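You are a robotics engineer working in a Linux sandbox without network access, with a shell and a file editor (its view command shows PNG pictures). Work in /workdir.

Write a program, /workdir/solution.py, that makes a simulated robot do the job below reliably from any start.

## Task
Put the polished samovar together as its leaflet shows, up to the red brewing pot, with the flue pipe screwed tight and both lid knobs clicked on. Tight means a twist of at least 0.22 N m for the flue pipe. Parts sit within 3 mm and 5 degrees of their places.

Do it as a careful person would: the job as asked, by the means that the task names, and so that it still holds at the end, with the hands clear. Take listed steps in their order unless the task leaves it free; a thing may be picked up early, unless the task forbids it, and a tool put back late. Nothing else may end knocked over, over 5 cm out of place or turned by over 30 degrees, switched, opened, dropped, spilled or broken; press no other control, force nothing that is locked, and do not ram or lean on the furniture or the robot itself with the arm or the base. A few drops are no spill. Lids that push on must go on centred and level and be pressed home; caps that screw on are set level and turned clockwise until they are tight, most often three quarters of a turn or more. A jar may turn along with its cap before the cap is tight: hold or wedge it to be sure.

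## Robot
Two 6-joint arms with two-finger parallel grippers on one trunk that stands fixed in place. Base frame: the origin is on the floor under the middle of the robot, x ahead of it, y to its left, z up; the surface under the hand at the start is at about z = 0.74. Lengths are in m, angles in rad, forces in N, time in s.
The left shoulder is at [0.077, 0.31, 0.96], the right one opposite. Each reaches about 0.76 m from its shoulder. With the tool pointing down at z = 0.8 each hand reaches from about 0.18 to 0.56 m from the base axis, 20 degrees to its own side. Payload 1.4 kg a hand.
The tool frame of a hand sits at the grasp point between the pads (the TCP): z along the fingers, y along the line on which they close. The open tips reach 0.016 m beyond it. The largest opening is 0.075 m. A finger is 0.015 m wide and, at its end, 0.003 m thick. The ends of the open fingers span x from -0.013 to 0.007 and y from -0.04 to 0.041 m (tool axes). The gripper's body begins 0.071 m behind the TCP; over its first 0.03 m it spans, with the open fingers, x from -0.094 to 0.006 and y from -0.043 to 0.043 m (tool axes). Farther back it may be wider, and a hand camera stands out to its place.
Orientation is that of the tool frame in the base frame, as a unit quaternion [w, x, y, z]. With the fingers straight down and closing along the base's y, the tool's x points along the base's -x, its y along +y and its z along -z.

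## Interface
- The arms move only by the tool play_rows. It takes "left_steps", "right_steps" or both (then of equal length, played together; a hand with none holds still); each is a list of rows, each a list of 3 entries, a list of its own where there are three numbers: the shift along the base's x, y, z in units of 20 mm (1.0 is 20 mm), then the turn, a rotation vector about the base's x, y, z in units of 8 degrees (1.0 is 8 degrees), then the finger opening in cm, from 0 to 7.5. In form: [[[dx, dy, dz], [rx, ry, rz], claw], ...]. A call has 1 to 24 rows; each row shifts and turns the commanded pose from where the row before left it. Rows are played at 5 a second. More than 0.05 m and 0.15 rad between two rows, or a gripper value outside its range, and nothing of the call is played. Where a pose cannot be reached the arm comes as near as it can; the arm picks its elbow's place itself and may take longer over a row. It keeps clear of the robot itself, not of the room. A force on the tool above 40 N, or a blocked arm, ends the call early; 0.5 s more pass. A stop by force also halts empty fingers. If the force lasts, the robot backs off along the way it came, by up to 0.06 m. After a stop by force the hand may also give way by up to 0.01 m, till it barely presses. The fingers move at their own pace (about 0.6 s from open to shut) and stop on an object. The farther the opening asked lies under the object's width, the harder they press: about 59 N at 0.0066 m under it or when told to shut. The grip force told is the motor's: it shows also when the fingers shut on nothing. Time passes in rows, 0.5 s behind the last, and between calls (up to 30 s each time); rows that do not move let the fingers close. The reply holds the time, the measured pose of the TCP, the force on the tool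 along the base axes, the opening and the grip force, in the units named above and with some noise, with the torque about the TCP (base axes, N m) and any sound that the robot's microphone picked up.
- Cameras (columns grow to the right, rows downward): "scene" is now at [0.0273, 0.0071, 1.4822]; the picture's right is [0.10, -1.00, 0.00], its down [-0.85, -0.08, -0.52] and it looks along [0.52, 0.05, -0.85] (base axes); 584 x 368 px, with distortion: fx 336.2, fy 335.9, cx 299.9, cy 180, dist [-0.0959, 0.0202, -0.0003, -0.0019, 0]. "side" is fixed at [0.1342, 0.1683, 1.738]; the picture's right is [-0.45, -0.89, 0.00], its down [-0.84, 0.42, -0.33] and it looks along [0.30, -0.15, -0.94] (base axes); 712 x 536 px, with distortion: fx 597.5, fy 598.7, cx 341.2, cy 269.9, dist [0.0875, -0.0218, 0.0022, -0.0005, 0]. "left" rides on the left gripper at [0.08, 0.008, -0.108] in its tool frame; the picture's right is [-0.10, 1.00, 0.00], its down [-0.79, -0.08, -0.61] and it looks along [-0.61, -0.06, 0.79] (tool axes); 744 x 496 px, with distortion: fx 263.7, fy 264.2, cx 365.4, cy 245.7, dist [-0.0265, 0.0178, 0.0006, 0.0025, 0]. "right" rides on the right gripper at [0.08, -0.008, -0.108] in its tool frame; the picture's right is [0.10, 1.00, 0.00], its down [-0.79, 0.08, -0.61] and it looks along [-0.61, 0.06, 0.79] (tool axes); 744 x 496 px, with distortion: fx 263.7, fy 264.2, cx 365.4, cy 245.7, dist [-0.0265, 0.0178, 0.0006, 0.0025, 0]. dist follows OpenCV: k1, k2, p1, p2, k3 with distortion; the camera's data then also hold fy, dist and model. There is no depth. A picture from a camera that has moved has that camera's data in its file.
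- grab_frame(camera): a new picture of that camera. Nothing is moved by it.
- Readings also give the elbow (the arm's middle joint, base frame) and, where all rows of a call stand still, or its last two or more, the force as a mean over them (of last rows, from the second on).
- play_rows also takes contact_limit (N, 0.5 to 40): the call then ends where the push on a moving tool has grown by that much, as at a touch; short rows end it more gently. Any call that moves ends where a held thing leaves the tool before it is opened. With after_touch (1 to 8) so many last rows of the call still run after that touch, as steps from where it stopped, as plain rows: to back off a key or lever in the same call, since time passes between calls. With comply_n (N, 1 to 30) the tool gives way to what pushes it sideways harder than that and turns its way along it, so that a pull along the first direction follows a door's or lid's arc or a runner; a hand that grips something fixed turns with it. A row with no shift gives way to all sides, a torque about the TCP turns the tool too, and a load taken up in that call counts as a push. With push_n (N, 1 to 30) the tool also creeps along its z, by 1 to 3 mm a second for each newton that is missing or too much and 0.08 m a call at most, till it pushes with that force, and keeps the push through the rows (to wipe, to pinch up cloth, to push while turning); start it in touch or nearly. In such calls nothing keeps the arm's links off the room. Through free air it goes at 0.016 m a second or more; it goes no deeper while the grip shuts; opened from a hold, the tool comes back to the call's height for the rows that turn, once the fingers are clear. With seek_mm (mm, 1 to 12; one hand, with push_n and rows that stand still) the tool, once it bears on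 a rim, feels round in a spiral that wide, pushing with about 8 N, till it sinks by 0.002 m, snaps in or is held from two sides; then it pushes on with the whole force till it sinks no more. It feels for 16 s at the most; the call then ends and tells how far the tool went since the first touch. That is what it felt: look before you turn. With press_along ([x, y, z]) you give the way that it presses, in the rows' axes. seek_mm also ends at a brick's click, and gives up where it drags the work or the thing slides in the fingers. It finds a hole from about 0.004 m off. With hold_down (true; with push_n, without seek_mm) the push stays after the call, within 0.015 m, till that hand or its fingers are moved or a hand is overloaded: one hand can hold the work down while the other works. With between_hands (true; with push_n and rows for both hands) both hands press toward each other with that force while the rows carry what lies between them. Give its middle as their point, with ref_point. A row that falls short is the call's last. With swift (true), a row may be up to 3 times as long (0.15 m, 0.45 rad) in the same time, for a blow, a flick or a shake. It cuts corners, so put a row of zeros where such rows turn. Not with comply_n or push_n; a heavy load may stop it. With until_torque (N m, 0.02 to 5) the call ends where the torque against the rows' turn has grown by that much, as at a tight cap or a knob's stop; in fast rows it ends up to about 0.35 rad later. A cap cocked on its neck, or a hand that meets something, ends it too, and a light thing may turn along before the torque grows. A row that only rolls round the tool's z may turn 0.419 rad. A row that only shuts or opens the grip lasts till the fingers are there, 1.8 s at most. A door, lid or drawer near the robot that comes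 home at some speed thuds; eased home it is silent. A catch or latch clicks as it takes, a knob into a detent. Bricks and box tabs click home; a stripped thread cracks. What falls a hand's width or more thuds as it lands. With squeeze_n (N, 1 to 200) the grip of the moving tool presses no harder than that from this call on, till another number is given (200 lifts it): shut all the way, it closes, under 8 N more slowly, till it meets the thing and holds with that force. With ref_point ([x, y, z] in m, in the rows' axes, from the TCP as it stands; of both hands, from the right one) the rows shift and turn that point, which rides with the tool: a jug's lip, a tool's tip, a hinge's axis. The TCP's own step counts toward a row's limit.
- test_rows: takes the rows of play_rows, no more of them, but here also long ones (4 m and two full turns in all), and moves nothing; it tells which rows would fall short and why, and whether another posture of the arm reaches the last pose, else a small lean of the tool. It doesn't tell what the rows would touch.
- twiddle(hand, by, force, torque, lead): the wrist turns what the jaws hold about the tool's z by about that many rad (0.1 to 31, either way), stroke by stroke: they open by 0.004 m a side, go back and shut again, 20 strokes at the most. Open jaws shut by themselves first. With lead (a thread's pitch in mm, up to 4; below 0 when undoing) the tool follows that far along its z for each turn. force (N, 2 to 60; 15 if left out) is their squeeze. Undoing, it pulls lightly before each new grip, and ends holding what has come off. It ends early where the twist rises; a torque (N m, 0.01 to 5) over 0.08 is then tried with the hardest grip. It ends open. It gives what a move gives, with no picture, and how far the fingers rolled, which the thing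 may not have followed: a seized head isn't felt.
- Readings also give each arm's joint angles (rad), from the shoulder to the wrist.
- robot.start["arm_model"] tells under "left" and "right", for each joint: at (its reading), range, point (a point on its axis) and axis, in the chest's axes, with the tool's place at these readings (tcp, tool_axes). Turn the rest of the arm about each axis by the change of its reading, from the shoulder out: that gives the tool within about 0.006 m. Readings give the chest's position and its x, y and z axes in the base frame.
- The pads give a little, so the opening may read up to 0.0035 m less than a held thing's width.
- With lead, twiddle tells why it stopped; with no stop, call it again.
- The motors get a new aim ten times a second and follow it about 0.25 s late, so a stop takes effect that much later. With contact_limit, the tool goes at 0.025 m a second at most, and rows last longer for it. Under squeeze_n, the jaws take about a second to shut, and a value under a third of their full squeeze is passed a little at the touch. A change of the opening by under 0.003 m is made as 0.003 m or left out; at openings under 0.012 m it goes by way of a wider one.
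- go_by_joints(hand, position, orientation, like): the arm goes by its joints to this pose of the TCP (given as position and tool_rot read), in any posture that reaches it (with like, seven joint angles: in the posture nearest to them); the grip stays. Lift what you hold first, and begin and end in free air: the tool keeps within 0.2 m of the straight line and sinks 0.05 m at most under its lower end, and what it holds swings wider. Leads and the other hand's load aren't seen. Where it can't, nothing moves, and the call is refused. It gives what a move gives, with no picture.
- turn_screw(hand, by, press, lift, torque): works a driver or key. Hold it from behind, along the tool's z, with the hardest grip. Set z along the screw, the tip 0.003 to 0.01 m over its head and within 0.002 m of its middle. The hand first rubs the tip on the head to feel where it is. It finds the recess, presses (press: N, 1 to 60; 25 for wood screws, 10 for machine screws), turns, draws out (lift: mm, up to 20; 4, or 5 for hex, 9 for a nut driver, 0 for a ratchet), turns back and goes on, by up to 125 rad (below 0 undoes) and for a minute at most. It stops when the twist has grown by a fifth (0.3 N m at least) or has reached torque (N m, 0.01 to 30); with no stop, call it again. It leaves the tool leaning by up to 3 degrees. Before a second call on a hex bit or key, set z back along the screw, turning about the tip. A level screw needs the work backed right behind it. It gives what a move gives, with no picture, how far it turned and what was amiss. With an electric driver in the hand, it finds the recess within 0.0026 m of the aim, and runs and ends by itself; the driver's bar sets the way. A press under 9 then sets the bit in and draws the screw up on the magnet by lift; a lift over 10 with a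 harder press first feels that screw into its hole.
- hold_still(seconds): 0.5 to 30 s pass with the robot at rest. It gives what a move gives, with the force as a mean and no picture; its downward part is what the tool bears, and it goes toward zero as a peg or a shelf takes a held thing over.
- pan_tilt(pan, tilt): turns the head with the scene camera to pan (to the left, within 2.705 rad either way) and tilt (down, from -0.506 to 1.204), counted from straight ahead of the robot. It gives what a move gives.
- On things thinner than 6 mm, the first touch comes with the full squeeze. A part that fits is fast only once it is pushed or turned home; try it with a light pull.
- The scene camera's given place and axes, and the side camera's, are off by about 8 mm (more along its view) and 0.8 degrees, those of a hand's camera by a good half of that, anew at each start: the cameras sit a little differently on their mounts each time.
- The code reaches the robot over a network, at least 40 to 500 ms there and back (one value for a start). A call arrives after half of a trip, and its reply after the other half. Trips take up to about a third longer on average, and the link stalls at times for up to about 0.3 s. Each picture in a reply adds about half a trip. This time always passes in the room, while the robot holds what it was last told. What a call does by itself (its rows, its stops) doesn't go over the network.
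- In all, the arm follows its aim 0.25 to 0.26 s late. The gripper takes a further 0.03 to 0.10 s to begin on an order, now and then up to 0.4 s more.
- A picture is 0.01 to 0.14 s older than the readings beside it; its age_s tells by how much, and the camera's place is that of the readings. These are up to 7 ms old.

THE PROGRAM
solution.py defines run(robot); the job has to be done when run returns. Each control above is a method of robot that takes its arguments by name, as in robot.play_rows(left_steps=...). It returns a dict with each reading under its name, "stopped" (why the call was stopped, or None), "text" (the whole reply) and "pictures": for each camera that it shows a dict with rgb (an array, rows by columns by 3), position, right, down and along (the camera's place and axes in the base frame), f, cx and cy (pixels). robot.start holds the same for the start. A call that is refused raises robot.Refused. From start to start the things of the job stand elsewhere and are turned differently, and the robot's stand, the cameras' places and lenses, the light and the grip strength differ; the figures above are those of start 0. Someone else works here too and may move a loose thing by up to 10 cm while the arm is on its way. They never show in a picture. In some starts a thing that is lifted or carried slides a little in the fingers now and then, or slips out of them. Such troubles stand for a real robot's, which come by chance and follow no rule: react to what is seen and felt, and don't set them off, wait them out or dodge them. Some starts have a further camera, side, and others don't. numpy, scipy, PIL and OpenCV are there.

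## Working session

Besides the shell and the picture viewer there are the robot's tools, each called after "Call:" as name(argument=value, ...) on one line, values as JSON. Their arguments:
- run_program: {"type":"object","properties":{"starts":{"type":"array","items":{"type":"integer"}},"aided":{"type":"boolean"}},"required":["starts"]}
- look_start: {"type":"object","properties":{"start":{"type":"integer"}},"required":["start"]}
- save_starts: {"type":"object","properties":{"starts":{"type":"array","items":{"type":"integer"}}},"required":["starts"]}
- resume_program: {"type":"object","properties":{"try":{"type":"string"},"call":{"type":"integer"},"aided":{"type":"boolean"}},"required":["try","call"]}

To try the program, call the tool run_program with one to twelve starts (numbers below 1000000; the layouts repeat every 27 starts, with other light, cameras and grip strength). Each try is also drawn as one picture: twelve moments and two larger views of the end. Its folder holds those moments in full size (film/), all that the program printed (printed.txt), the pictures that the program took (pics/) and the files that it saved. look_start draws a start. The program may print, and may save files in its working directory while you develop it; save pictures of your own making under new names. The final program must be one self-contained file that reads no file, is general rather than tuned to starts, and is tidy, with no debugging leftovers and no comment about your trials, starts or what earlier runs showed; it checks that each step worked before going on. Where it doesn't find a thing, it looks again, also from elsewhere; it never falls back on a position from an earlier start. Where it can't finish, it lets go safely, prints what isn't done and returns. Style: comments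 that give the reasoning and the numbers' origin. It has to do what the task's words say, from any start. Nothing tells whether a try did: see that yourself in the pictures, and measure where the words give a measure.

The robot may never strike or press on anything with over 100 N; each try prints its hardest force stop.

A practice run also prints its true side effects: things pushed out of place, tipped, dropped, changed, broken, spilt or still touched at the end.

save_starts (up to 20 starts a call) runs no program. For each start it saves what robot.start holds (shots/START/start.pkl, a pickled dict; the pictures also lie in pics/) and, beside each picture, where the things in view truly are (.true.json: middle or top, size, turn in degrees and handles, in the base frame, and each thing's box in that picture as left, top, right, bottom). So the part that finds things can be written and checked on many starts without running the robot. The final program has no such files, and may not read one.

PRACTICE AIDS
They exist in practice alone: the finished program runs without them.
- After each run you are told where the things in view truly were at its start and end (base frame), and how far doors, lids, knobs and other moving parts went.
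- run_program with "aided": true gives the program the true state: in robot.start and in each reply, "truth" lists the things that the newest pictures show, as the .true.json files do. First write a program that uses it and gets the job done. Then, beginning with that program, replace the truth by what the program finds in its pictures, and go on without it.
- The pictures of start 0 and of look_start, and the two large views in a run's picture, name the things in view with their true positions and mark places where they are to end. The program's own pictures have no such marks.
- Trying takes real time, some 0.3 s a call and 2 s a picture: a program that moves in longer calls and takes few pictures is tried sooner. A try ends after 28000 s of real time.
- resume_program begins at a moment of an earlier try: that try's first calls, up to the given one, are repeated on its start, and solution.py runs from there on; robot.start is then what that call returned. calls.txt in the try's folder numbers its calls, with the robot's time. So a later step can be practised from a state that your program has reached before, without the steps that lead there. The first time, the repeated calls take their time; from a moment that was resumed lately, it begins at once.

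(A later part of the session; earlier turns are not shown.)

```bash
cd /workdir && ls . src exp tools tmp runs | head -150 && wc -l src/*.py exp/dev.py exp/e3.py && cat exp/dev.py exp/e3.py
```

```text
.:
exp
pics
runs
shots
solution.py
src
start0
tmp
tools

exp:
base.py
dev.py
e1.py
e2.py
e3.py
logbot.py
models.py
params.json

runs:
002_start1
004_start0
005_start0
006_start0
007_start0
008_start0
009_start0
010_start0
010_start1
010_start2
011_start0
011_start2
012_start0
013_start1
013_start10
013_start11
013_start12
013_start13
013_start2
013_start4
013_start5
013_start6
013_start7
013_start8
013_start9

src:
a_math.py
b_solid.py
c_arm.py
d_shapes.py
e_picture.py
f_world.py
g_motion.py
h_parts.py
i_space.py
j_eyes.py
k_work.py
m_job.py

tmp:
FR.pkl
FR2.pkl
a.png
b.png
c.png
f1.py
f2.py
f3.py
fake
g1.py
g2.out
g2.py
h1.py
k.py
k2.py
k3.py
l1.py
m0.png
m1.png
m2.png
models_old.py
o1
o1.txt
o2
o2.txt
old
own.pkl
p1.py
p2.py
params_old.json
reg.py
v.py

tools:
ba.py
ba2.py
dry.sh
fake.py
lay.py
mk.py
mont.py
snap.py
vis0.py
  113 src/a_math.py
  212 src/b_solid.py
  106 src/c_arm.py
   89 src/d_shapes.py
  151 src/e_picture.py
  260 src/f_world.py
  127 src/g_motion.py
   90 src/h_parts.py
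  209 src/i_space.py
   45 src/j_eyes.py
  151 src/k_work.py
  237 src/m_job.py
   77 exp/dev.py
   40 exp/e3.py
 1907 total
# ---- development hooks ----
import pickle,time,sys,os,json
np.set_printoptions(precision=1,suppress=True,linewidth=200)
U=spread(1,1);LOG=open('log.txt','w');D=dict(pic=0,call=0,t=0,truth={},robot=None);SNAPS=open('snaps.pkl','wb')
def log(*a): print(f"[{D['call']} {D['t']:.0f}s]",*a,file=LOG,flush=True)
KIND={'samovar foot':'foot','vent ring':'ring','samovar urn':'urn','flue pipe':'pipe','samovar lid':'lid','lid knob':'knob','samovar crown':'crown','red brewing pot':'pot','brewing pot lid':'cap','tap key':'key','samovar handle':'handle','polishing holder':'holder'}
def true_pose(t):
    k=KIND[t['name']];R=rot_z(t['yaw']*DEG);c=np.array(t['centre'])
    if k=='handle': return pose(R@rot_x(np.pi/2),c)
    if k=='pipe':
        if t['tilt']<80: return None
        R=R@rot_y(np.pi/2);return pose(R,c-R@[0,0,.068])
    if t['tilt']>1: return None
    c=c-R@{'urn':[0,-.027,0],'pot':[.002,0,0]}.get(k,[0,0,0]);c[2]=t['foot_top_z'][0]
    return pose(R,c)
SHORT={id(globals()[k.upper()].shape):k for k in KIND.values()}
def nm(t): return SHORT.get(id(t.shape),'f') if t else '-'
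class Spy:
    def __init__(s,robot): s.r=robot;s.start=robot.start;s.Refused=robot.Refused;D['robot']=s
    def __getattr__(s,n):
        def f(**kw):
            r=getattr(s.r,n)(**kw);D['call']+=1;D['t']=r.get('t',D['t']);D['last']=r
            if r.get('pictures'): D['pic']+=1;D['data']=list(r['pictures'].values())[0];D['truth']=r.get('truth',[])
            if r.get('stopped'): log('STOPPED',r['stopped'])
            for l in r.get('text','').split('\n'):
                if 'sound' in l or 'heard' in l or 'micro' in l: log('SOUND',l,[k for k in r if not k.startswith(('left','right'))])
            return r
        return f
def hook(cls,name,after=None,before=None):
    f=getattr(cls,name)
    def g(*a,**k):
        if before: before(*a,**k)
        r=f(*a,**k)
        if after: after(r,*a,**k)
        return r
    setattr(cls,name,g)
def true_of(t):
    c=[u for u in D['truth'] if KIND.get(u['name'])==nm(t)]
    return min(c,key=lambda u:length(u['centre']-t.middle())) if c else None
def after_look(fits,eyes,arm,*wanted):
    w=eyes.world;s=''
    for t in wanted:
        if t is None: continue
        u=true_of(t);T=t.pose()
        s+=f" | {nm(t)} {T[:3,3]*1e3} tilt {angle_between(T[:3,2],EZ)/DEG:.1f}"
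        if u: s+=f" true {np.array(u['centre'][:2])*1e3} {np.array(u['foot_top_z'])*1e3} {u['tilt']}"
    log('look',arm.side[0],' '.join(f'{nm(t)}:{q:.2f}' for t,q in fits.items() if q is not None),s)
    pickle.dump(dict(pic=D['pic'],call=D['call'],side=arm.side,cam=arm.camera.pose(),tool=arm.pose(),width=arm.width,things=[(nm(t),t.pose(),fits.get(t),nm(t.parent) if isinstance(t.parent,Thing) else 'arm' if t.parent else None) for t in w.things if t.found],truth=D['truth']),SNAPS);SNAPS.flush()
hook(Eyes,'look',after_look)
def after_glide(r,a,T,*x,**k):
    spot=a.held.local[:,3] if a.held else [0,0,0,1]
    log('  glide',a.side[0],'err',((a.pose()-T)@spot)[:3]*1e3,'z %.1f'%((a.pose()@spot)[2]*1e3),a.reply[a.side+'_force'],a.reply[a.side+'_moment'][2] if 'push' in k else 'L' if 'learn' in k else '')
hook(Arm,'glide',after_glide)
hook(Arm,'set_opening',lambda r,a,*x,**k:log('  opening %.1f width %.1f'%(a.opening*1e3,a.width*1e3),a.reply[a.side+'_gripper_force']))
hook(Space,'way_to',lambda r,s,g:log('  way',s.arm.side[0],len(r),g))
ARMF=('q','q_seen','command','sent','lag','opening','load','mount')
def save_state(h,name,**extra):
    B=h.world.bodies;ix=lambda b:None if b is None else B.index(b)
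    pickle.dump(dict(cov=h.world.cov,b=[(ix(b.parent),b.local,getattr(b,'found',None)) for b in B],clutter=h.world.clutter,call=D['call'],extra=extra,
        arms=[dict({k:getattr(a,k) for k in ARMF},held=ix(a.held)) for a in h.arms]),open(f'state_{name}.pkl','wb'));log('=== STATE',name,'cpu %.0f'%time.process_time())
def load_state(h,f):
    S=pickle.load(open(f,'rb'));B=h.world.bodies;g=lambda i:None if i is None else B[i];h.world.cov=S['cov'];h.world.clutter=S['clutter'];D['call']=S['call']
    for b,(p,l,fo) in zip(B,S['b']): b.parent=g(p);b.local=l;b.found=fo
    for a,d in zip(h.arms,S['arms']): a.__dict__.update(d);a.held=g(a.held);a.read(h.robot.start)
    return S['extra']
def from_truth(h,truth):
    w=h.world;left=list(w.things)
    hs=[u for u in truth if u['name']=='samovar handle']
    if len(hs)==2 and not any(u['name']=='polishing holder' for u in truth):
        truth=truth+[dict(min(hs,key=lambda u:np.dot(u['centre'],rot_z(u['yaw']*DEG)[:,0])),name='polishing holder',tilt=0,foot_top_z=[.74])]
    for u in truth:
        t=next((t for t in left if nm(t)==KIND.get(u['name'])),None)
        if t: left.remove(t);T=true_pose(u);w.reset(t,None,T,spread((1,1,.1),(.05,.05,.7)),pose(at=T[:3,3]));t.found=True
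    lf=[u for u in truth if u['name']=='samovar leaflet']
    c,yaw=(lf[0]['centre'],lf[0]['yaw']) if lf else ([max(t.middle()[0] for t in w.things if t.found and t.middle()[1]>-.1)+.16,.13],-90)
    w.clutter.append(apply(pose(rot_z(yaw*DEG),[c[0],c[1],.74]),Shape(Hull(WOOD,[(x,y,z) for x in(-210,210) for y,z in((-97,0),(-90,0),(0,265))])).skin))
    return [nm(t) for t in left]
RESUME=None
def log_move(s,t,m): log('MOVE',nm(t),m.arm.side,'cost %.1f'%m.cost,'tilt %.0f'%(angle_between(m.tool[:3,2],-EZ)/DEG),'w %.0f'%(m.grip.width*1e3),'from',t.middle()[:2]*1e3,'to',m.goal[:3,3]*1e3);D.setdefault('moves',[]).append(f'{nm(t)}:{m.arm.side[0]}{m.cost:.0f}')
hook(Hands,'pick',before=log_move)
hook(Arm,'bear_down',lambda r,a,p:log('  bear',p,'z %.1f'%(a.held.pose()[2,3]*1e3),a.reply[a.side+'_force']))
hook(Job,'sits',lambda r,h,t,seat:log('SITS',nm(t),r,min((change_between(T,t.pose()) for T in t.kind.alike(h.pose_of(seat))),key=length)/U))
SERVO=open('servo.pkl','wb');_follow=Arm.follow
def follow(a,postures,pace,push=0.,learn=False):
    q0,c0,lag=a.q,a.command,a.lag.copy();_follow(a,postures,pace,push,learn)
    pickle.dump(dict(side=a.side,call=D['call'],q0=q0,c0=c0,way=np.array(postures),c=a.command,q=a.q,jq=joints_read(a.side,a.reply),give=a.yield_to(postures[-1],push),push=push,pace=pace,learn=learn,held=nm(a.held),tau=a.torques,lag=lag,F=a.reply[a.side+'_force']),SERVO);SERVO.flush()
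Arm.follow=follow
_print=print
def print(*a): log('PRINT',*a)
def find(eyes):
    r=eyes.robot.grab_frame(camera='scene');w=eyes.world
    for t in w.things:
        if not t.found:
            c=[u for u in r['truth'] if KIND.get(u['name'])==nm(t) and not any(o.found and o.kind is t.kind and length(o.middle()-u['centre'])<.01 for o in w.things)]
            log('FIND',nm(t),t.middle()*1e3,c);T=true_pose(c[0]) if c else None
            if T is None: raise Setback('lost '+nm(t))
            w.reset(t,None,T,spread((2,2,.3),(.05,.05,2)),pose(at=T[:3,3]));t.found=True
Eyes.find=find
def run(robot):
    robot=Spy(robot);h=Job(robot);w=h.world;first=0
    if RESUME:
        x=load_state(h,RESUME);first=x['i'];h.table=x['table'];h.ghost=x['ghost'];h.site=x['site'];h.loose=[w.things[i] for i in x['loose']]
    elif type(robot.r).__name__=='Fake': from_truth(h,robot.start['truth'])
    else:
        for a in h.arms: h.park(a)
        log('missing',from_truth(h,robot.grab_frame(camera='scene')['truth']))
        for a in h.arms:
            h.travel(a,forward(a.side,[-.5*SIDES[a.side],.1,1.6,1.2,0,0]));h.eyes.look(a);h.eyes.look(a)
    try:
        for i,seat in enumerate([None]+SEATS):
            if i<first: continue
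            save_state(h,f'{i}{SHORT[id(seat.kind.shape)] if seat else "foot"}',i=i,table=h.table,ghost=h.ghost,site=getattr(h,'site',None),loose=[w.things.index(t) for t in h.loose])
            h.persist(h.fit,seat) if seat else h.persist(h.place_foot)
        for a in h.arms: h.park(a)
    except Setback as e:
        log('GAVE UP',e);_print('gave up',i,e)
        if type(robot.r).__name__=='Fake': raise
```

```bash
cd /workdir && cat src/a_math.py src/b_solid.py
```

```text
import dataclasses
import functools
import itertools

import cv2
import numpy as np
from scipy.spatial import ConvexHull, cKDTree
from scipy.spatial.transform import Rotation

MM = 1e-3
DEG = np.pi / 180
TABLE_Z = 0.74
EX, EY, EZ = np.eye(3)


# ----------------------------------------------------------------------------
# Poses (4 x 4 matrices) and small changes of them ([shift, rotation vector])
# ----------------------------------------------------------------------------

def rot_x(a):
    c, s = np.cos(a), np.sin(a)
    return np.array([[1, 0, 0], [0, c, -s], [0, s, c]])


def rot_y(a):
    c, s = np.cos(a), np.sin(a)
    return np.array([[c, 0, s], [0, 1, 0], [-s, 0, c]])


def rot_z(a):
    c, s = np.cos(a), np.sin(a)
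    return np.array([[c, -s, 0], [s, c, 0], [0, 0, 1]])


def rot_of(vector):
    return cv2.Rodrigues(np.array(vector, float))[0]


def vector_of(rot):
    return Rotation.from_matrix(rot).as_rotvec()


def pose(rot=np.eye(3), at=(0, 0, 0)):
    out = np.eye(4)
    out[:3, :3], out[:3, 3] = rot, at
    return out


def inverse(T):
    return pose(T[:3, :3].T, -T[:3, :3].T @ T[:3, 3])


def apply(T, points):
    return np.asarray(points) @ T[:3, :3].T + T[:3, 3]


def shifted(T, by):
    return pose(T[:3, :3], T[:3, 3] + by)


def nudged(T, change):
    """T after a small change given in T's own axes."""
    return T @ pose(rot_of(change[3:]), change[:3])


def change_between(A, B):
    """The change that `nudged` needs to get from A to B."""
    D = inverse(A) @ B
    return np.concatenate([D[:3, 3], vector_of(D[:3, :3])])


def skew(v):
    return np.array([[0, -v[2], v[1]], [v[2], 0, -v[0]], [-v[1], v[0], 0]])


def adjoint(T):
    """Expresses a small change of the frame T as a change of the frame it is given in."""
    out = np.zeros((6, 6))
    out[:3, :3] = out[3:, 3:] = T[:3, :3]
    out[:3, 3:] = skew(T[:3, 3]) @ T[:3, :3]
    return out


def length(v):
    return np.sqrt(np.square(v).sum(-1))


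def unit(v):
    v = np.asarray(v, float)
    return v / (length(v)[..., None] + 1e-12)


def angle_between(a, b):
    return np.arccos(np.clip(unit(a) @ unit(b), -1, 1))


def wrap(angle, period=2 * np.pi):
    return (angle + period / 2) % period - period / 2


def bearing(v):
    return np.arctan2(v[1], v[0])


def swing(a, b):
    """The shortest rotation that takes direction a to direction b."""
    return rot_of(unit(np.cross(a, b)) * angle_between(a, b))


def ramp(x, zero, one):
    return np.clip((x - zero) / (one - zero), 0, 1)


# ----------------------------------------------------------------------------
# Solids. One description serves for seeing (edges, rays) and for clearance.
# ----------------------------------------------------------------------------

ROOM, TABLE, BRASS, STEEL, TIN, BLACK, RED, WOOD, HAND = range(9)
FAR = 9.0
CREASE = np.cos(38 * DEG)  # faces that meet more sharply than this show a line


class Lathe:
    """A turned solid. `profile` is its closed (r, z) outline in mm, anticlockwise.
    A third entry in a corner names another finish for the face that begins there."""

    def __init__(self, finish, profile, at=(0, 0, 0), axis=EZ):
        self.frame = pose(swing(EZ, np.add(axis, 1e-9 * EX)), np.array(at) * MM)
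        self.back = inverse(self.frame)
        self.corner = np.array([p[:2] for p in profile], float) * MM
        self.finish = np.array([p[2] if len(p) > 2 else finish for p in profile])
        self.side = np.roll(self.corner, -1, 0) - self.corner
        self.normal = unit(self.side[:, ::-1] * [1, -1])
        self.real = self.corner[:, 0] * 2 + self.side[:, 0] > 1e-6  # not the axis itself
        mid = (self.corner[:, 1].min() + self.corner[:, 1].max()) / 2
        self.centre = apply(self.frame, mid * EZ)
        self.radius = length(self.corner - [0, mid]).max()

    def _spun(self, rz, turn):
        r, z = np.broadcast_to(rz, (len(turn), 2)).T
        return np.column_stack([r * np.cos(turn), r * np.sin(turn), z])

    def hit(self, eye, rays):
        """Distance along each ray to the solid, and the finish there."""
        o, d = apply(self.back, eye), rays @ self.frame[:3, :3]
        (r0, z0), (dr, dz) = self.corner[self.real].T, self.side[self.real].T
        flat = np.abs(dz) < 1e-6
        dd, od = np.square(d[:, :2]).sum(1)[:, None], (d[:, :2] @ o[:2])[:, None]
        oo, up = o[:2] @ o[:2], d[:, 2:] + 1e-12
        # A face is the cone r = k0 + k1 * t along the ray, or a flat ring.
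        slope = dr / np.where(flat, 1, dz)
        k0, k1 = r0 + slope * (o[2] - z0), slope * up
        a, b, c = dd - k1 * k1 + 1e-14, od - k0 * k1, oo - k0 * k0
        root = b * b - a * c
        t = (-b - np.sign(dz) * np.sqrt(np.abs(root))) / a  # the root at which the ray enters
        along = np.where(root > 0, (o[2] + t * up - z0) / np.where(flat, 1, dz), -1)
        t[:, flat] = level = (z0[flat] - o[2]) / up
        along[:, flat] = (np.sqrt(np.abs(oo + level * (2 * od + level * dd))) - r0[flat]) / dr[flat]
        t[(along < 0) | (along > 1) | (t < 0)] = FAR
        return t.min(1), self.finish[self.real][t.argmin(1)]

    def distance(self, points):
        """Signed distance, negative inside."""
        p = apply(self.back, points)
        (r0, z0), (dr, dz) = self.corner[self.real].T, self.side[self.real].T
        r, z = np.hypot(p[:, 0], p[:, 1])[:, None] - r0, p[:, 2:] - z0
        s = np.clip((r * dr + z * dz) / (dr * dr + dz * dz), 0, 1)
        crossed = ((z >= 0) != (z >= dz)) & (r < dr * z / (dz + 1e-12))
        return np.hypot(r - s * dr, z - s * dz).min(1) * (1 - 2 * (crossed.sum(1) % 2))

    def edges(self, eye, spacing):
        """Points and directions of the outlines and creases that face the eye."""
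        o = apply(self.back, eye)
        reach, toward = np.hypot(o[0], o[1]) + 1e-9, bearing(o)
        # A face is turned to the eye where nr * reach * cos(turn - toward) > bound.
        nr = self.normal[:, 0]
        bound = ((self.corner - [0, o[2]]) * self.normal).sum(1)
        points, ways = [np.zeros((0, 3))], [np.zeros((0, 3))]
        for i, corner in enumerate(self.corner):
            if corner[0] > 0:
                turn = np.linspace(0, 2 * np.pi, int(2 * np.pi * corner[0] / spacing) + 3, False)
                ahead = reach * np.cos(turn - toward)
                this, last = nr[i] * ahead > bound[i], nr[i - 1] * ahead > bound[i - 1]
                shows = (self.normal[i] @ self.normal[i - 1] < CREASE
                         or self.finish[i] != self.finish[i - 1])
                convex = self.normal[i - 1] @ self.side[i] < 0
                turn = turn[(this != last) & convex | this & last & shows]
                points.append(self._spun(corner, turn))
                ways.append(self._spun((1, 0), turn + np.pi / 2))
            if self.real[i] and abs(bound[i]) < abs(nr[i]) * reach:
                count = int(length(self.side[i]) / spacing + 0.5)
                steps = (np.arange(count)[:, None] + 0.5) / max(count, 1)
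                for sign in (-1, 1):
                    turn = np.full(count, toward + sign * np.arccos(bound[i] / (nr[i] * reach)))
                    points.append(self._spun(corner + steps * self.side[i], turn))
                    ways.append(self._spun(unit(self.side[i]), turn))
        return apply(self.frame, np.vstack(points)), np.vstack(ways) @ self.frame[:3, :3].T

    def surface(self, spacing):
        rings = [corner + s * side
                 for corner, side in zip(self.corner[self.real], self.side[self.real])
                 for s in np.linspace(0, 1, int(length(side) / spacing) + 1, False)]
        return apply(self.frame, np.vstack([
            self._spun(ring, np.linspace(0, 2 * np.pi, int(2 * np.pi * ring[0] / spacing) + 4, False))
            for ring in rings]))


class Hull:
    """The convex solid round some corners, given in mm."""

    def __init__(self, finish, corners):
        self.finish = finish
        corners = np.array(corners, float) * MM
        hull = ConvexHull(corners)
        planes = hull.equations
        self.planes = planes[np.unique(planes.round(6), axis=0, return_index=True)[1]]
        self.triangles = corners[hull.simplices]
        seams = [(i, j, *np.delete(hull.simplices[i], k))
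                 for i, row in enumerate(hull.neighbors) for k, j in enumerate(row)
                 if i < j and planes[i, :3] @ planes[j, :3] < 0.99999]
        one, other, start, end = np.array(seams).T
        self.one, self.other = planes[one], planes[other]
        self.start, self.side = corners[start], corners[end] - corners[start]
        self.centre = (corners.min(0) + corners.max(0)) / 2
        self.radius = length(corners - self.centre).max()

    def hit(self, eye, rays):
        rate = rays @ self.planes[:, :3].T + 1e-12
        t = -(self.planes @ np.append(eye, 1)) / rate
        enter, leave = np.where(rate < 0, t, -FAR).max(1), np.where(rate > 0, t, FAR).min(1)
        return np.where((enter < leave) & (enter > 0), enter, FAR), np.full(len(rays), self.finish)

    def distance(self, points):
        return np.maximum((points @ self.planes[:, :3].T + self.planes[:, 3]).max(1),
                          length(points - self.centre) - self.radius)

    def edges(self, eye, spacing):
        one, other = self.one @ np.append(eye, 1) > 0, self.other @ np.append(eye, 1) > 0
        sharp = (self.one * self.other)[:, :3].sum(1) < CREASE
        counts = (length(self.side) / spacing + 0.5).astype(int) * ((one != other) | one & sharp)
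        seam = np.repeat(np.arange(len(counts)), counts)
        steps = (np.arange(len(seam)) - (counts.cumsum() - counts)[seam] + 0.5) / counts[seam]
        return self.start[seam] + steps[:, None] * self.side[seam], unit(self.side[seam])

    def surface(self, spacing):
        points = []
        for corners in self.triangles:
            n = int(length(corners - np.roll(corners, 1, 0)).max() / spacing) + 1
            shares = [(i, j, n - i - j) for i in range(n + 1) for j in range(n + 1 - i)]
            points.append(np.array(shares) / n @ corners)
        return np.vstack(points)


def box(finish, xs, ys, zs):
    return Hull(finish, list(itertools.product(xs, ys, zs)))


def rod(finish, start, end, radius, end_radius=None):
    way = np.subtract(end, start)
    return Lathe(finish, [(0, 0), (radius, 0), (end_radius or radius, length(way)), (0, length(way))],
                 start, unit(way))


class Shape:
    """A rigid body made of solids. The `rough` ones only hide and obstruct: their edges are not used."""

    def __init__(self, *exact, rough=()):
        self.exact = exact
        self.solids = solids = (*exact, *rough)
        self.centre = max(solids, key=lambda s: s.radius).centre
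        self.radius = max(length(s.centre - self.centre) + s.radius for s in solids)

    def skin(self):
        return thinned(np.vstack([s.surface(min(5 * MM, s.radius / 2) + s.radius / 50)
                                  for s in self.solids]), 3 * MM)

    def hit(self, eye, rays):
        t, finish = np.full(len(rays), FAR), np.full(len(rays), ROOM)
        for solid in self.solids:
            near = passing(eye, rays, solid.centre, solid.radius)
            if len(near):
                here, what = solid.hit(eye, rays[near])
                first = here < t[near]
                t[near[first]], finish[near[first]] = here[first], what[first]
        return t, finish

    def distance(self, points, within):
        """Signed distance of each point, exact only where it is under `within`."""
        out = np.full(len(points), FAR)
        for solid in self.solids:
            near = np.flatnonzero(length(points - solid.centre) < solid.radius + within)
            if len(near):
                out[near] = np.minimum(out[near], solid.distance(points[near]))
        return out

    def edges(self, eye, spacing):
        points, ways = zip(*(s.edges(eye, spacing) for s in self.exact))
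        return np.vstack(points), np.vstack(ways)


def thinned(points, cell):
    return points[np.unique(np.floor(points / cell + 0.25).astype(int), axis=0, return_index=True)[1]]


def passing(eye, rays, centre, radius):
    """Indices of the (unit) rays that meet a sphere."""
    gap = np.square(centre - eye).sum() - radius ** 2
    return np.flatnonzero(rays @ (centre - eye) > (np.sqrt(gap) if gap > 0 else -FAR))


def cast(eye, rays, placed):
    """First hit of each ray among (shape, pose) pairs: distance, finish, index of the pair."""
    t = np.clip((TABLE_Z - 2 * MM - eye[2]) / np.minimum(rays[:, 2], -1e-6), 0, FAR)
    finish, owner = np.where(t < 1.2, TABLE, ROOM), np.full(len(rays), -1)
    t[:] = FAR
    for k, (shape, T) in enumerate(placed):
        near = passing(eye, rays, apply(T, shape.centre), shape.radius)
        if len(near):
            here, what = shape.hit(apply(inverse(T), eye), rays[near] @ T[:3, :3])
            first = here < t[near]
            t[near[first]], finish[near[first]], owner[near[first]] = here[first], what[first], k
    return t, finish, owner
```

```bash
cd /workdir && cat src/c_arm.py src/d_shapes.py src/e_picture.py
```

```text
# ----------------------------------------------------------------------------
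# The arms' geometry (from robot.start["arm_model"], with all joints at zero)
# ----------------------------------------------------------------------------

SIDES = {"left": 1, "right": -1}
UPPER_ARM, FOREARM, WRIST = 0.264, np.array([-0.06, 0, 0.245]), 0.074
TOOL = np.array([0.044, 0, 0.1663])  # from where the last two axes cross to the TCP
LINKS = [0.02 * EX, UPPER_ARM * EZ, FOREARM, WRIST * EZ, 0 * EZ, TOOL]
JOINTS = [(rot_z, 2), (rot_y, 1), (rot_y, 1), (rot_y, 1), (rot_x, 0), (rot_z, 2)]
# The first joint is kept to the front, the second off the trunk's plate, and the elbow short of
# straight (0.24), where it would flip.
JOINT_LOW = np.array([-1.75, -1.536, 0.50, -1.536, -1.536, -2.059])
JOINT_HIGH = np.array([1.75, 1.62, 2.75, 1.536, 1.536, 2.059])
DOWN = np.diag([-1.0, 1.0, -1.0])


def shoulder(side):
    return np.array([0.06, 0.3 * SIDES[side], 0.96])


def joints_read(side, reply):
    """The six moving joints, with the same signs for both arms."""
    j, s = reply[side + "_joint angles"], -SIDES[side]
    return np.array([s * j[0], j[1], j[3], j[4], s * (j[5] - np.pi / 2), s * j[6]])


def chain(side, q):
    """The frames behind the six joints, then the tool's."""
    rot, at, frames = np.eye(3), shoulder(side), []
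    for (turn, _), angle, link in zip(JOINTS, q, LINKS):
        rot = rot @ turn(angle)
        frames.append(pose(rot, at))
        at = at + rot @ link
    return frames + [pose(rot, at)]


def forward(side, q):
    return chain(side, q)[-1]


def jacobian(frames):
    """Change of the tool, in its own axes, for each rad of each joint."""
    axes = np.array([T[:3, k] for T, (_, k) in zip(frames, JOINTS)])
    levers = frames[-1][:3, 3] - np.array(frames)[:-1, :3, 3]
    rot = frames[-1][:3, :3]
    return np.hstack([np.cross(axes, levers) @ rot, axes @ rot]).T


def joints_for(side, T):
    """The elbow-up posture that puts the tool at T; out of range where there is none."""
    x, y, z = T[:3, 3] - T[:3, :3] @ TOOL - shoulder(side)
    heading = np.arctan2(y, x)
    rot = rot_z(-heading) @ T[:3, :3]
    pitch = (np.arctan2(rot[0, 2], rot[2, 2]) + 1) % (2 * np.pi) - 1
    out, up = np.hypot(x, y) - 0.02 - WRIST * np.sin(pitch), z - WRIST * np.cos(pitch)
    fore = np.hypot(FOREARM[0], FOREARM[2])
    cos = (out * out + up * up - UPPER_ARM ** 2 - fore ** 2) / (2 * UPPER_ARM * fore)
    bend = np.arccos(max(cos, -1)) if cos < 1 else 1 - cos
    lift = np.arctan2(out, up) - np.arctan2(fore * np.sin(bend), UPPER_ARM + fore * np.cos(bend))
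    elbow = bend - np.arctan2(FOREARM[0], FOREARM[2])
    return np.array([heading, lift, elbow, pitch - lift - elbow,
                     np.arctan2(-rot[1, 2], np.hypot(rot[1, 0], rot[1, 1])),
                     np.arctan2(rot[1, 0], rot[1, 1])])


def slack(q):
    """How far the nearest joint is from the end of its range."""
    return min((q - JOINT_LOW).min(), (JOINT_HIGH - q).min())


def gravity_torques(frames, load):
    """N m on each joint from rough link masses, and from `load` kg at the TCP."""
    at = np.array(frames)[:, :3, 3]
    weights = [(1, 1.2, (at[1] + at[2]) / 2), (2, 1.0, (at[2] + at[3]) / 2), (3, 0.8, at[4]),
               (5, 0.9, apply(frames[6], [-0.044, 0, -0.11])), (5, load, at[6])]
    torques = np.zeros(6)
    for link, kg, centre in weights:
        for j in range(1, link + 1):
            axis, lever = frames[j][:3, JOINTS[j][1]], centre - at[j]
            torques[j] += 9.81 * kg * (lever[0] * axis[1] - lever[1] * axis[0])
    return torques


def _finger(sign):
    """A finger in the tool's frame (mm), with its pad at y = 0; measured in the hand cameras."""
    def level(z, front, back, inner, outer):
        return [(x, sign * y, z) for x in (front, back) for y in (inner, outer)]
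    tip, bend, root = (level(15.4, 6.4, -5, 0, 3), level(-6.2, 6.4, -23.4, 0.2, 6.3),
                       level(-40, 7.2, -55.3, 2.8, 17.7))
    base = [Hull(HAND, level(-39, 8, -56, 2, 19) + level(-52, 9, -94, 2, 24) + level(-62, 9, -94, 2, 24))]
    slide = box(HAND, (-14, 9), (-48, 24), (-71, -55)) if sign > 0 else box(HAND, (-94, -74), (-24, 48), (-71, -55))
    return Shape(Hull(HAND, tip + bend), Hull(HAND, bend + root), rough=base + [slide])


FINGERS = {sign: _finger(sign) for sign in (-1, 1)}
PALM = Shape(rough=[box(HAND, (-95, 7), (-50, 50), (-87, -64)), rod(HAND, (-44, 0, -87), (-44, 0, -186), 30),
                    box(HAND, (-92, -72), (-22, 22), (-105, -87))])
CAMERA_STALK = Shape(rough=[rod(HAND, (-16, 0, -116), (72, 0, -116), 12), box(HAND, (70, 104), (-22, 22), (-134, -99))])
# The links in their joints' frames, as (joint, from, to, radius) in mm.
LIMBS = [(0, (0, 0, -60), (20, 0, 0), 55), (1, (0, 0, 0), (0, 0, 264), 50), (2, (0, 0, 0), (-60, 0, 60), 50),
         (2, (-60, 0, 60), (-60, 0, 245), 40), (3, (0, 0, -10), (0, 0, 45), 48), (3, (-80, 0, 74), (-35, 0, 74), 38)]
LIMB_SHAPES = [(j, Shape(rough=[rod(HAND, a - 0.6 * r * unit(np.subtract(b, a)),
                                    b + 0.6 * r * unit(np.subtract(b, a)), r)])) for j, a, b, r in LIMBS]
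TRUNK = Shape(rough=[box(HAND, (-80, 166), (-415, 415), (862, 895)), rod(HAND, (-40, 0, 895), (-40, 0, 1400), 45)])


# ----------------------------------------------------------------------------
# The parts' shapes (mm), as measured in close views of the hand cameras. Each
# stands on z = 0 and is turned as the leaflet's view from above shows it.
# ----------------------------------------------------------------------------

def tube(finish, knots):
    """Rods through (x, y, z, radius) knots."""
    return [rod(finish, a[:3], b[:3], a[3], b[3]) for a, b in zip(knots, knots[1:])]


def foot_shape():
    plate = [(0, 9), (56, 9), (60, 10.9), (60, 14.8), (42.2, 19.9), (28.3, 26.7), (29, 28.5), (29, 30), (22, 30),
             (22, 38.1), (20.1, 40.1), (4.7, 40.1, STEEL), (4.7, 71, STEEL), (3.7, 72, STEEL), (0, 72)]
    pad = [(0, 0), (5.8, 0), (8.4, 3), (8.4, 10), (0, 10)]
    return Shape(Lathe(BRASS, plate), *(Lathe(BLACK, pad, 46.2 * rot_z(k * np.pi / 2) @ EX) for k in range(4)))


def ring_shape():
    return Shape(Lathe(BRASS, [(23.4, 0), (27, 0), (27, 24), (23.4, 24), (22.8, 22), (22.8, 2)]))


def urn_shape():
    outside = [(6, 7), (28.5, 7), (29.5, 0), (33, 0), (33, 7.6), (48.4, 12.9), (54.7, 21.6), (58.5, 39.7),
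               (58.5, 100.8), (59.2, 101), (59.2, 109), (60, 110), (60, 112)]
    inside = [(r, z, TIN) for r, z in ((56.4, 112), (56.2, 42), (51, 25), (44, 16), (30, 11))] + [(6, 11, BLACK)]
    hook = ([(53.5, 71.8), (77.4, 81.5), (77.4, 97.8), (53.5, 97.8)],
            list(itertools.product((77.4, 84.7), (81.5, 87))), list(itertools.product((84.7, 91), (81.5, 97.8))))
    hooks = [Hull(BRASS, [(sx * x, sy * y, z) for x, z in piece for y in (19.7, 22.3)])
             for piece in hook for sx in (-1, 1) for sy in (-1, 1)]
    barrel = [(0, 21.8), (7.4, 21.8), (9.4, 23.8), (9.4, 46.2), (6.3, 46.2), (5.8, 44.7), (5.8, 25), (0, 25)]
    spout = [(0, -93, 33.5, 3.6), (0, -102.5, 33.5, 3.6), (0, -108.4, 28.6, 3.6), (0, -111.2, 17.3, 3.6)]
    return Shape(Lathe(BRASS, outside + inside), *hooks, Lathe(BRASS, barrel, (0, -86, 0)),
                 rod(BRASS, (0, -56, 33.5), (0, -79, 33.5), 5.1), *tube(BRASS, spout))


def pipe_shape():
    return Shape(Lathe(STEEL, [(0, 20, BLACK), (5, 20, BLACK), (5, 0), (17, 0), (17, 134), (16, 136),
                               (14.4, 136, BLACK), (14.4, 30, BLACK), (0, 30)]))


def handle_shape():
    """Unlike the others it lies along z, with its middle at 0."""
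    half = [(8.5, 7.1), (7.9, 13), (5.7, 18.2)]
    return Shape(Lathe(BLACK, [(0, -27, BRASS), (2.8, -27, BRASS), (2.8, -18.2), *((r, -z) for r, z in half[::-1]),
                               *half, (2.8, 18.2, BRASS), (2.8, 27, BRASS), (0, 27)]))


def key_shape():
    stem = [(0, 0), (3.8, 0), (4.8, 1), (4.8, 19), (8.5, 19), (8.5, 20.7), (4, 23.2), (0, 23.2)]
    loop = [(2.3, -2.4), (7.2, -2.4), (7.2, 2.4), (2.3, 2.4)]
    return Shape(Lathe(BRASS, stem), *(Lathe(BRASS, loop, (x, 0, z), EY) for x, z in ((-8.4, 36.9), (8.4, 36.9), (0, 47.8))),
                 box(BRASS, (-4.1, 4.1), (-2.4, 2.4), (22, 43)))


def lid_shape():
    plate = [(18.4, 9.3), (49, 4), (49, 0), (53, 0), (53, 6), (60, 6), (60, 8.3), (40, 11.6), (22, 16), (22, 26), (18.4, 26)]
    pin = [(0, 9), (6.4, 9), (6.4, 13), (2.6, 13), (2.6, 20.5), (1.9, 21.5), (0, 21.5)]
    return Shape(Lathe(BRASS, plate), Lathe(BRASS, pin, (-44, 0, 0)), Lathe(BRASS, pin, (44, 0, 0)))


def knob_shape():
    return Shape(Lathe(BLACK, [(0, 0), (6.4, 0), (8.6, 7), (8.9, 13), (8.2, 16.5), (4.5, 18.8), (0, 19)]))


def crown_shape():
    return Shape(Lathe(BRASS, [(18.3, 0), (22.9, 0), (22.9, 16.5), (29.4, 19.2), (30, 29), (28.3, 29), (27, 22), (17.7, 22)]))


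def pot_shape():
    outside = [(0, 0), (25, 0), (25, 8.2), (30.9, 15), (33.9, 23), (35.2, 31), (33.3, 40), (29.7, 48), (22, 54.9), (22, 58)]
    inside = [(r, z, TIN) for r, z in ((19, 58), (19, 52), (32, 36), (30, 18), (20, 4), (0, 4))]
    spout = [(-33, 0, 23.6, 7.4), (-45.3, 0, 30.6, 5.4), (-50.4, 0, 46.1, 4.1), (-57.8, 0, 53.6, 3.4)]
    bow = [(x, 0, z, 3.6) for x, z in ((29, 45.5), (44.8, 49.5), (53.9, 45.3), (56.3, 35.3), (53, 27.7), (45.8, 24), (32, 20.6))]
    return Shape(Lathe(RED, outside + inside), *tube(RED, spout), *tube(RED, bow))


def cap_shape():
    return Shape(Lathe(RED, [(0, 0), (16.5, 0), (16.5, 7), (23, 7), (23, 8.4), (13, 13), (4.8, 14.7), (6.3, 18),
                             (7.3, 22), (7.5, 26), (4.4, 28.5), (0, 29)]))


def holder_shape():
    """The handles lie in its forks, at x = 0 and x = 60."""
    fork = ((-11.9, -3.7, 23.6), (-3.7, 3.7, 13.6), (3.7, 11.9, 23.6))
    return Shape(box(WOOD, (-92, 92), (-32, 32), (0, 4.5)), box(WOOD, (-87.6, -48.2), (-19.8, 19.8), (4.5, 26)),
                 *(box(WOOD, (x + a, x + b), (sy * 19.7, sy * 23.4), (4.5, top))
                   for a, b, top in fork for x in (0, 60) for sy in (-1, 1)))


# ----------------------------------------------------------------------------
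# Pictures, and fitting a shape's edges to them
# ----------------------------------------------------------------------------

# Mean and spread of each finish in (log brightness, yellowness, redness), with the table top as white.
LOOKS = np.array([(-0.2, 0.03, 0.03), (-0.25, 0, 0), (-0.3, 0.48, 0.25), (-0.35, -0.05, -0.03),
                  (-0.9, 0, 0), (-1.1, 0, 0.02), (-0.9, 0.03, 1.1), (-0.35, 0.22, 0.26),
                  (-1.0, 0, 0)])
LOOKS_SPREAD = np.array([(0.4, 0.08, 0.08), (0.25, 0.05, 0.05), (0.6, 0.13, 0.2), (0.4, 0.05, 0.05),
                         (0.6, 0.07, 0.07), (0.3, 0.08, 0.08), (0.6, 0.1, 0.35), (0.3, 0.05, 0.1),
                         (0.3, 0.08, 0.08)])


class Picture:
    def __init__(self, data):
        self.rgb = rgb = data["rgb"].astype(np.float32)
        self.size = np.array(rgb.shape[1::-1])
        self.focal = np.array([data["f"], data.get("fy", data["f"])])
        self.middle = np.array([data["cx"], data["cy"]])
        self.dist = np.array(data.get("dist", np.zeros(5)), float)
        axes = np.column_stack([data["right"], data["down"], data["along"]])
        self.told = pose(Rotation.from_matrix(axes).as_matrix(), data["position"])
        r, g, b = np.moveaxis(cv2.GaussianBlur(rgb, (0, 0), 0.55) / self._white(), -1, 0)
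        grey = 0.3 * r + 0.59 * g + 0.11 * b
        self.plain = np.dstack([grey, g - b, r - g])
        self.looks = np.dstack([np.log(grey + 0.03), (g - b) / (grey + 0.1), (r - g) / (grey + 0.1)])

    def _white(self):
        """The commonest pale colour where the table should be."""
        pixels = self.grid(8)
        rays = self.rays(pixels) @ self.told[:3, :3].T
        spots = on_level(self.told[:3, 3], rays, TABLE_Z)
        colours = self.rgb[pixels[:, 1], pixels[:, 0]]
        pale = (colours.min(1) > np.maximum(0.65 * colours.max(1), 70)) & (colours.max(1) < 250)
        table = pale & (np.abs(spots[:, :2] - [0.48, 0.2]) < [0.25, 0.55]).all(1)
        colours = colours[table if table.sum() > 150 else pale if pale.any() else slice(None)]
        level = colours.sum(1)
        return np.median(colours[level >= np.median(level)], 0) + 1

    def grid(self, step):
        return np.mgrid[0:self.size[1]:step, 0:self.size[0]:step].reshape(2, -1).T[:, ::-1]

    def project(self, points):
        """Pixels of points given in the camera's frame."""
        xy = np.clip(points[..., :2] / np.maximum(points[..., 2:], 1e-3), -2, 2)
        x, y, r2 = xy[..., 0], xy[..., 1], np.square(xy).sum(-1)
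        k1, k2, p1, p2, k3 = self.dist
        bent = np.stack([2 * p1 * x * y + p2 * (r2 + 2 * x * x),
                         p1 * (r2 + 2 * y * y) + 2 * p2 * x * y], -1)
        return (xy * (1 + r2 * (k1 + r2 * (k2 + r2 * k3)))[..., None] + bent) * self.focal + self.middle

    def rays(self, pixels):
        ideal = (np.asarray(pixels, float).reshape(-1, 1, 2) - self.middle) / self.focal
        xy = cv2.undistortPoints(ideal, np.eye(3), self.dist)[:, 0]
        return unit(np.column_stack([xy, np.ones(len(xy))]))

    def holds(self, pixels, border=0):
        return ((pixels >= border) & (pixels <= self.size - 1 - border)).all(-1)


def on_level(eye, rays, z):
    return eye + rays * ((z - eye[2]) / np.minimum(rays[:, 2:], -1e-6))


def sampled(image, pixels):
    """Interpolated values of an image at an (n, m, 2) array of pixels."""
    return cv2.remap(image, pixels.astype(np.float32), None, cv2.INTER_LINEAR,
                     borderMode=cv2.BORDER_REPLICATE)


class Outline:
    """The edge points that one of the `placed` shapes should show in a picture."""

    def __init__(self, picture, camera, placed, which):
        shape, T = placed[which]
        seen_as = inverse(camera) @ T
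        pixel = length(apply(seen_as, shape.centre)) / picture.focal[0]
        self.spacing = np.clip(shape.radius / pixel / 20, 1.5, 3.5)
        local, ways = shape.edges(inverse(seen_as)[:3, 3], self.spacing * pixel)
        points = apply(seen_as, local)
        keep = picture.holds(picture.project(points), 4) & (points[:, 2] > 0.02)
        local, points, ways = local[keep], points[keep], ways[keep] @ seen_as[:3, :3].T
        pixels, depth = picture.project(points), length(points)
        slope = np.stack([picture.project(points + 1e-5 * e) - pixels for e in np.eye(3)], -1) / 1e-5
        normals = unit(np.einsum("nij,nj->ni", slope, ways)[:, ::-1] * [1, -1])
        rate = np.einsum("ni,nij->nj", normals, slope)  # px along the normal for each m of shift

        # Rays through the point and to either side tell whether it shows, and between what.
        aside = 1.3 * rate / (np.square(rate).sum(1, keepdims=True) + 1)
        rays = unit(np.vstack([points, points - aside, points + aside])) @ camera[:3, :3].T
        t, finish, owner = (a.reshape(3, -1) for a in cast(camera[:3, 3], rays, placed))
        own = owner[1:] == which
        covered = (t[0] < depth - 1.2 * MM) | (~own & (t[1:] < depth - 2 * MM)).any(0)
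        keep = ~covered & own.any(0)

        self.local, self.pixels, self.normals = local[keep], pixels[keep], normals[keep]
        self.finish = finish[1:, keep]
        self.outward = np.sign(t[2] - t[1])[keep] * (np.abs(t[2] - t[1]) > 3 * MM)[keep]
        rate = rate[keep] @ seen_as[:3, :3]
        self.jacobian = np.hstack([rate, np.cross(self.local, rate)])
        # The mix of the three looks that tells the two sides apart best, scaled to give 1.
        step = LOOKS[self.finish[1]] - LOOKS[self.finish[0]]
        mix = step / np.square(LOOKS_SPREAD[self.finish]).sum(0)
        power = (mix * step).sum(1)
        self.signed = power > 2.5
        self.mix = np.where(self.signed[:, None], mix / (power[:, None] + 1e-9), [2.5, 0, 0])

    def evidence(self, before, after, pick=slice(None)):
        """0 to 1: how much the looks on the two sides are those of the expected edge."""
        step = np.einsum("nmi,ni->nm", after - before, self.mix[pick])
        return np.where(self.signed[pick, None], ramp(step, 0.1, 0.55), ramp(np.abs(step), 0.08, 0.4))

    def best_shift(self, picture, spread):
        """The shift in pixels that lays the outline best on the picture; `spread` is its covariance."""
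        reach = np.clip(3.5 * np.sqrt(np.diag(spread)), 3, 60)
        stride = np.clip(reach.max() / 20, 1, 2)
        shifts = np.mgrid[-reach[0]:reach[0]:stride, -reach[1]:reach[1]:stride].reshape(2, -1).T
        pick = slice(None, None, len(self.pixels) // 150 + 1)
        pixels, aside = self.pixels[pick, None] + shifts, 2 * self.normals[pick, None]
        found = self.evidence(sampled(picture.looks, pixels - aside),
                              sampled(picture.looks, pixels + aside), pick)
        score = np.average(found, 0, np.where(self.signed[pick], 1, 0.3))
        odd = np.einsum("ni,ij,nj->n", shifts, np.linalg.inv(spread + np.eye(2)), shifts)
        return shifts[np.argmax(score - 0.01 * odd)]

    def candidates(self, picture, reach):
        """Offsets along each normal at which the picture has a fitting edge, and their weights."""
        offsets = np.arange(-int(2 * reach) - 4, int(2 * reach) + 5) / 2
        line = self.pixels[:, None] + offsets[:, None] * self.normals[:, None]
        across = self.normals[:, None, ::-1] * [1, -1]
        plain, looks = (sum(sampled(image, line + k * across) for k in (-1, 0, 1)) / 3
                        for image in (picture.plain, picture.looks))
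        # Colour is blurred over some pixels and brightness is not: the one picks, the other places.
        steep = length((plain[:, 2:] - plain[:, :-2]) * [1, 0.8, 0.6])
        left, mid, right = steep[:, 2:-4], steep[:, 3:-3], steep[:, 4:-2]
        wide = self.evidence(looks[:, :-8], looks[:, 8:])
        narrow = self.evidence(looks[:, 2:-6], looks[:, 6:-2])
        weight = np.where(self.signed[:, None], wide, narrow) * mid / (mid + 0.04)
        weight *= (mid > left) & (mid >= right)
        exact = offsets[4:-4] + np.clip(0.25 * (right - left) / (2 * mid - left - right + 1e-9), -1, 1)
        best = np.argsort(-weight / (1 + (exact / reach) ** 2), 1)[:, :4]
        return np.take_along_axis(exact, best, 1), np.take_along_axis(weight, best, 1)


def matched(offsets, weights, expected, blur):
    """Each point's likely edge offset, and how sure the match is, at a tolerance of `blur` px."""
    near = weights * np.exp(-0.5 * np.square((offsets - expected[:, None]) / blur))
    total = near.sum(1)
    return (near * offsets).sum(1) / (total + 1e-12), total / (total + 0.15)
```

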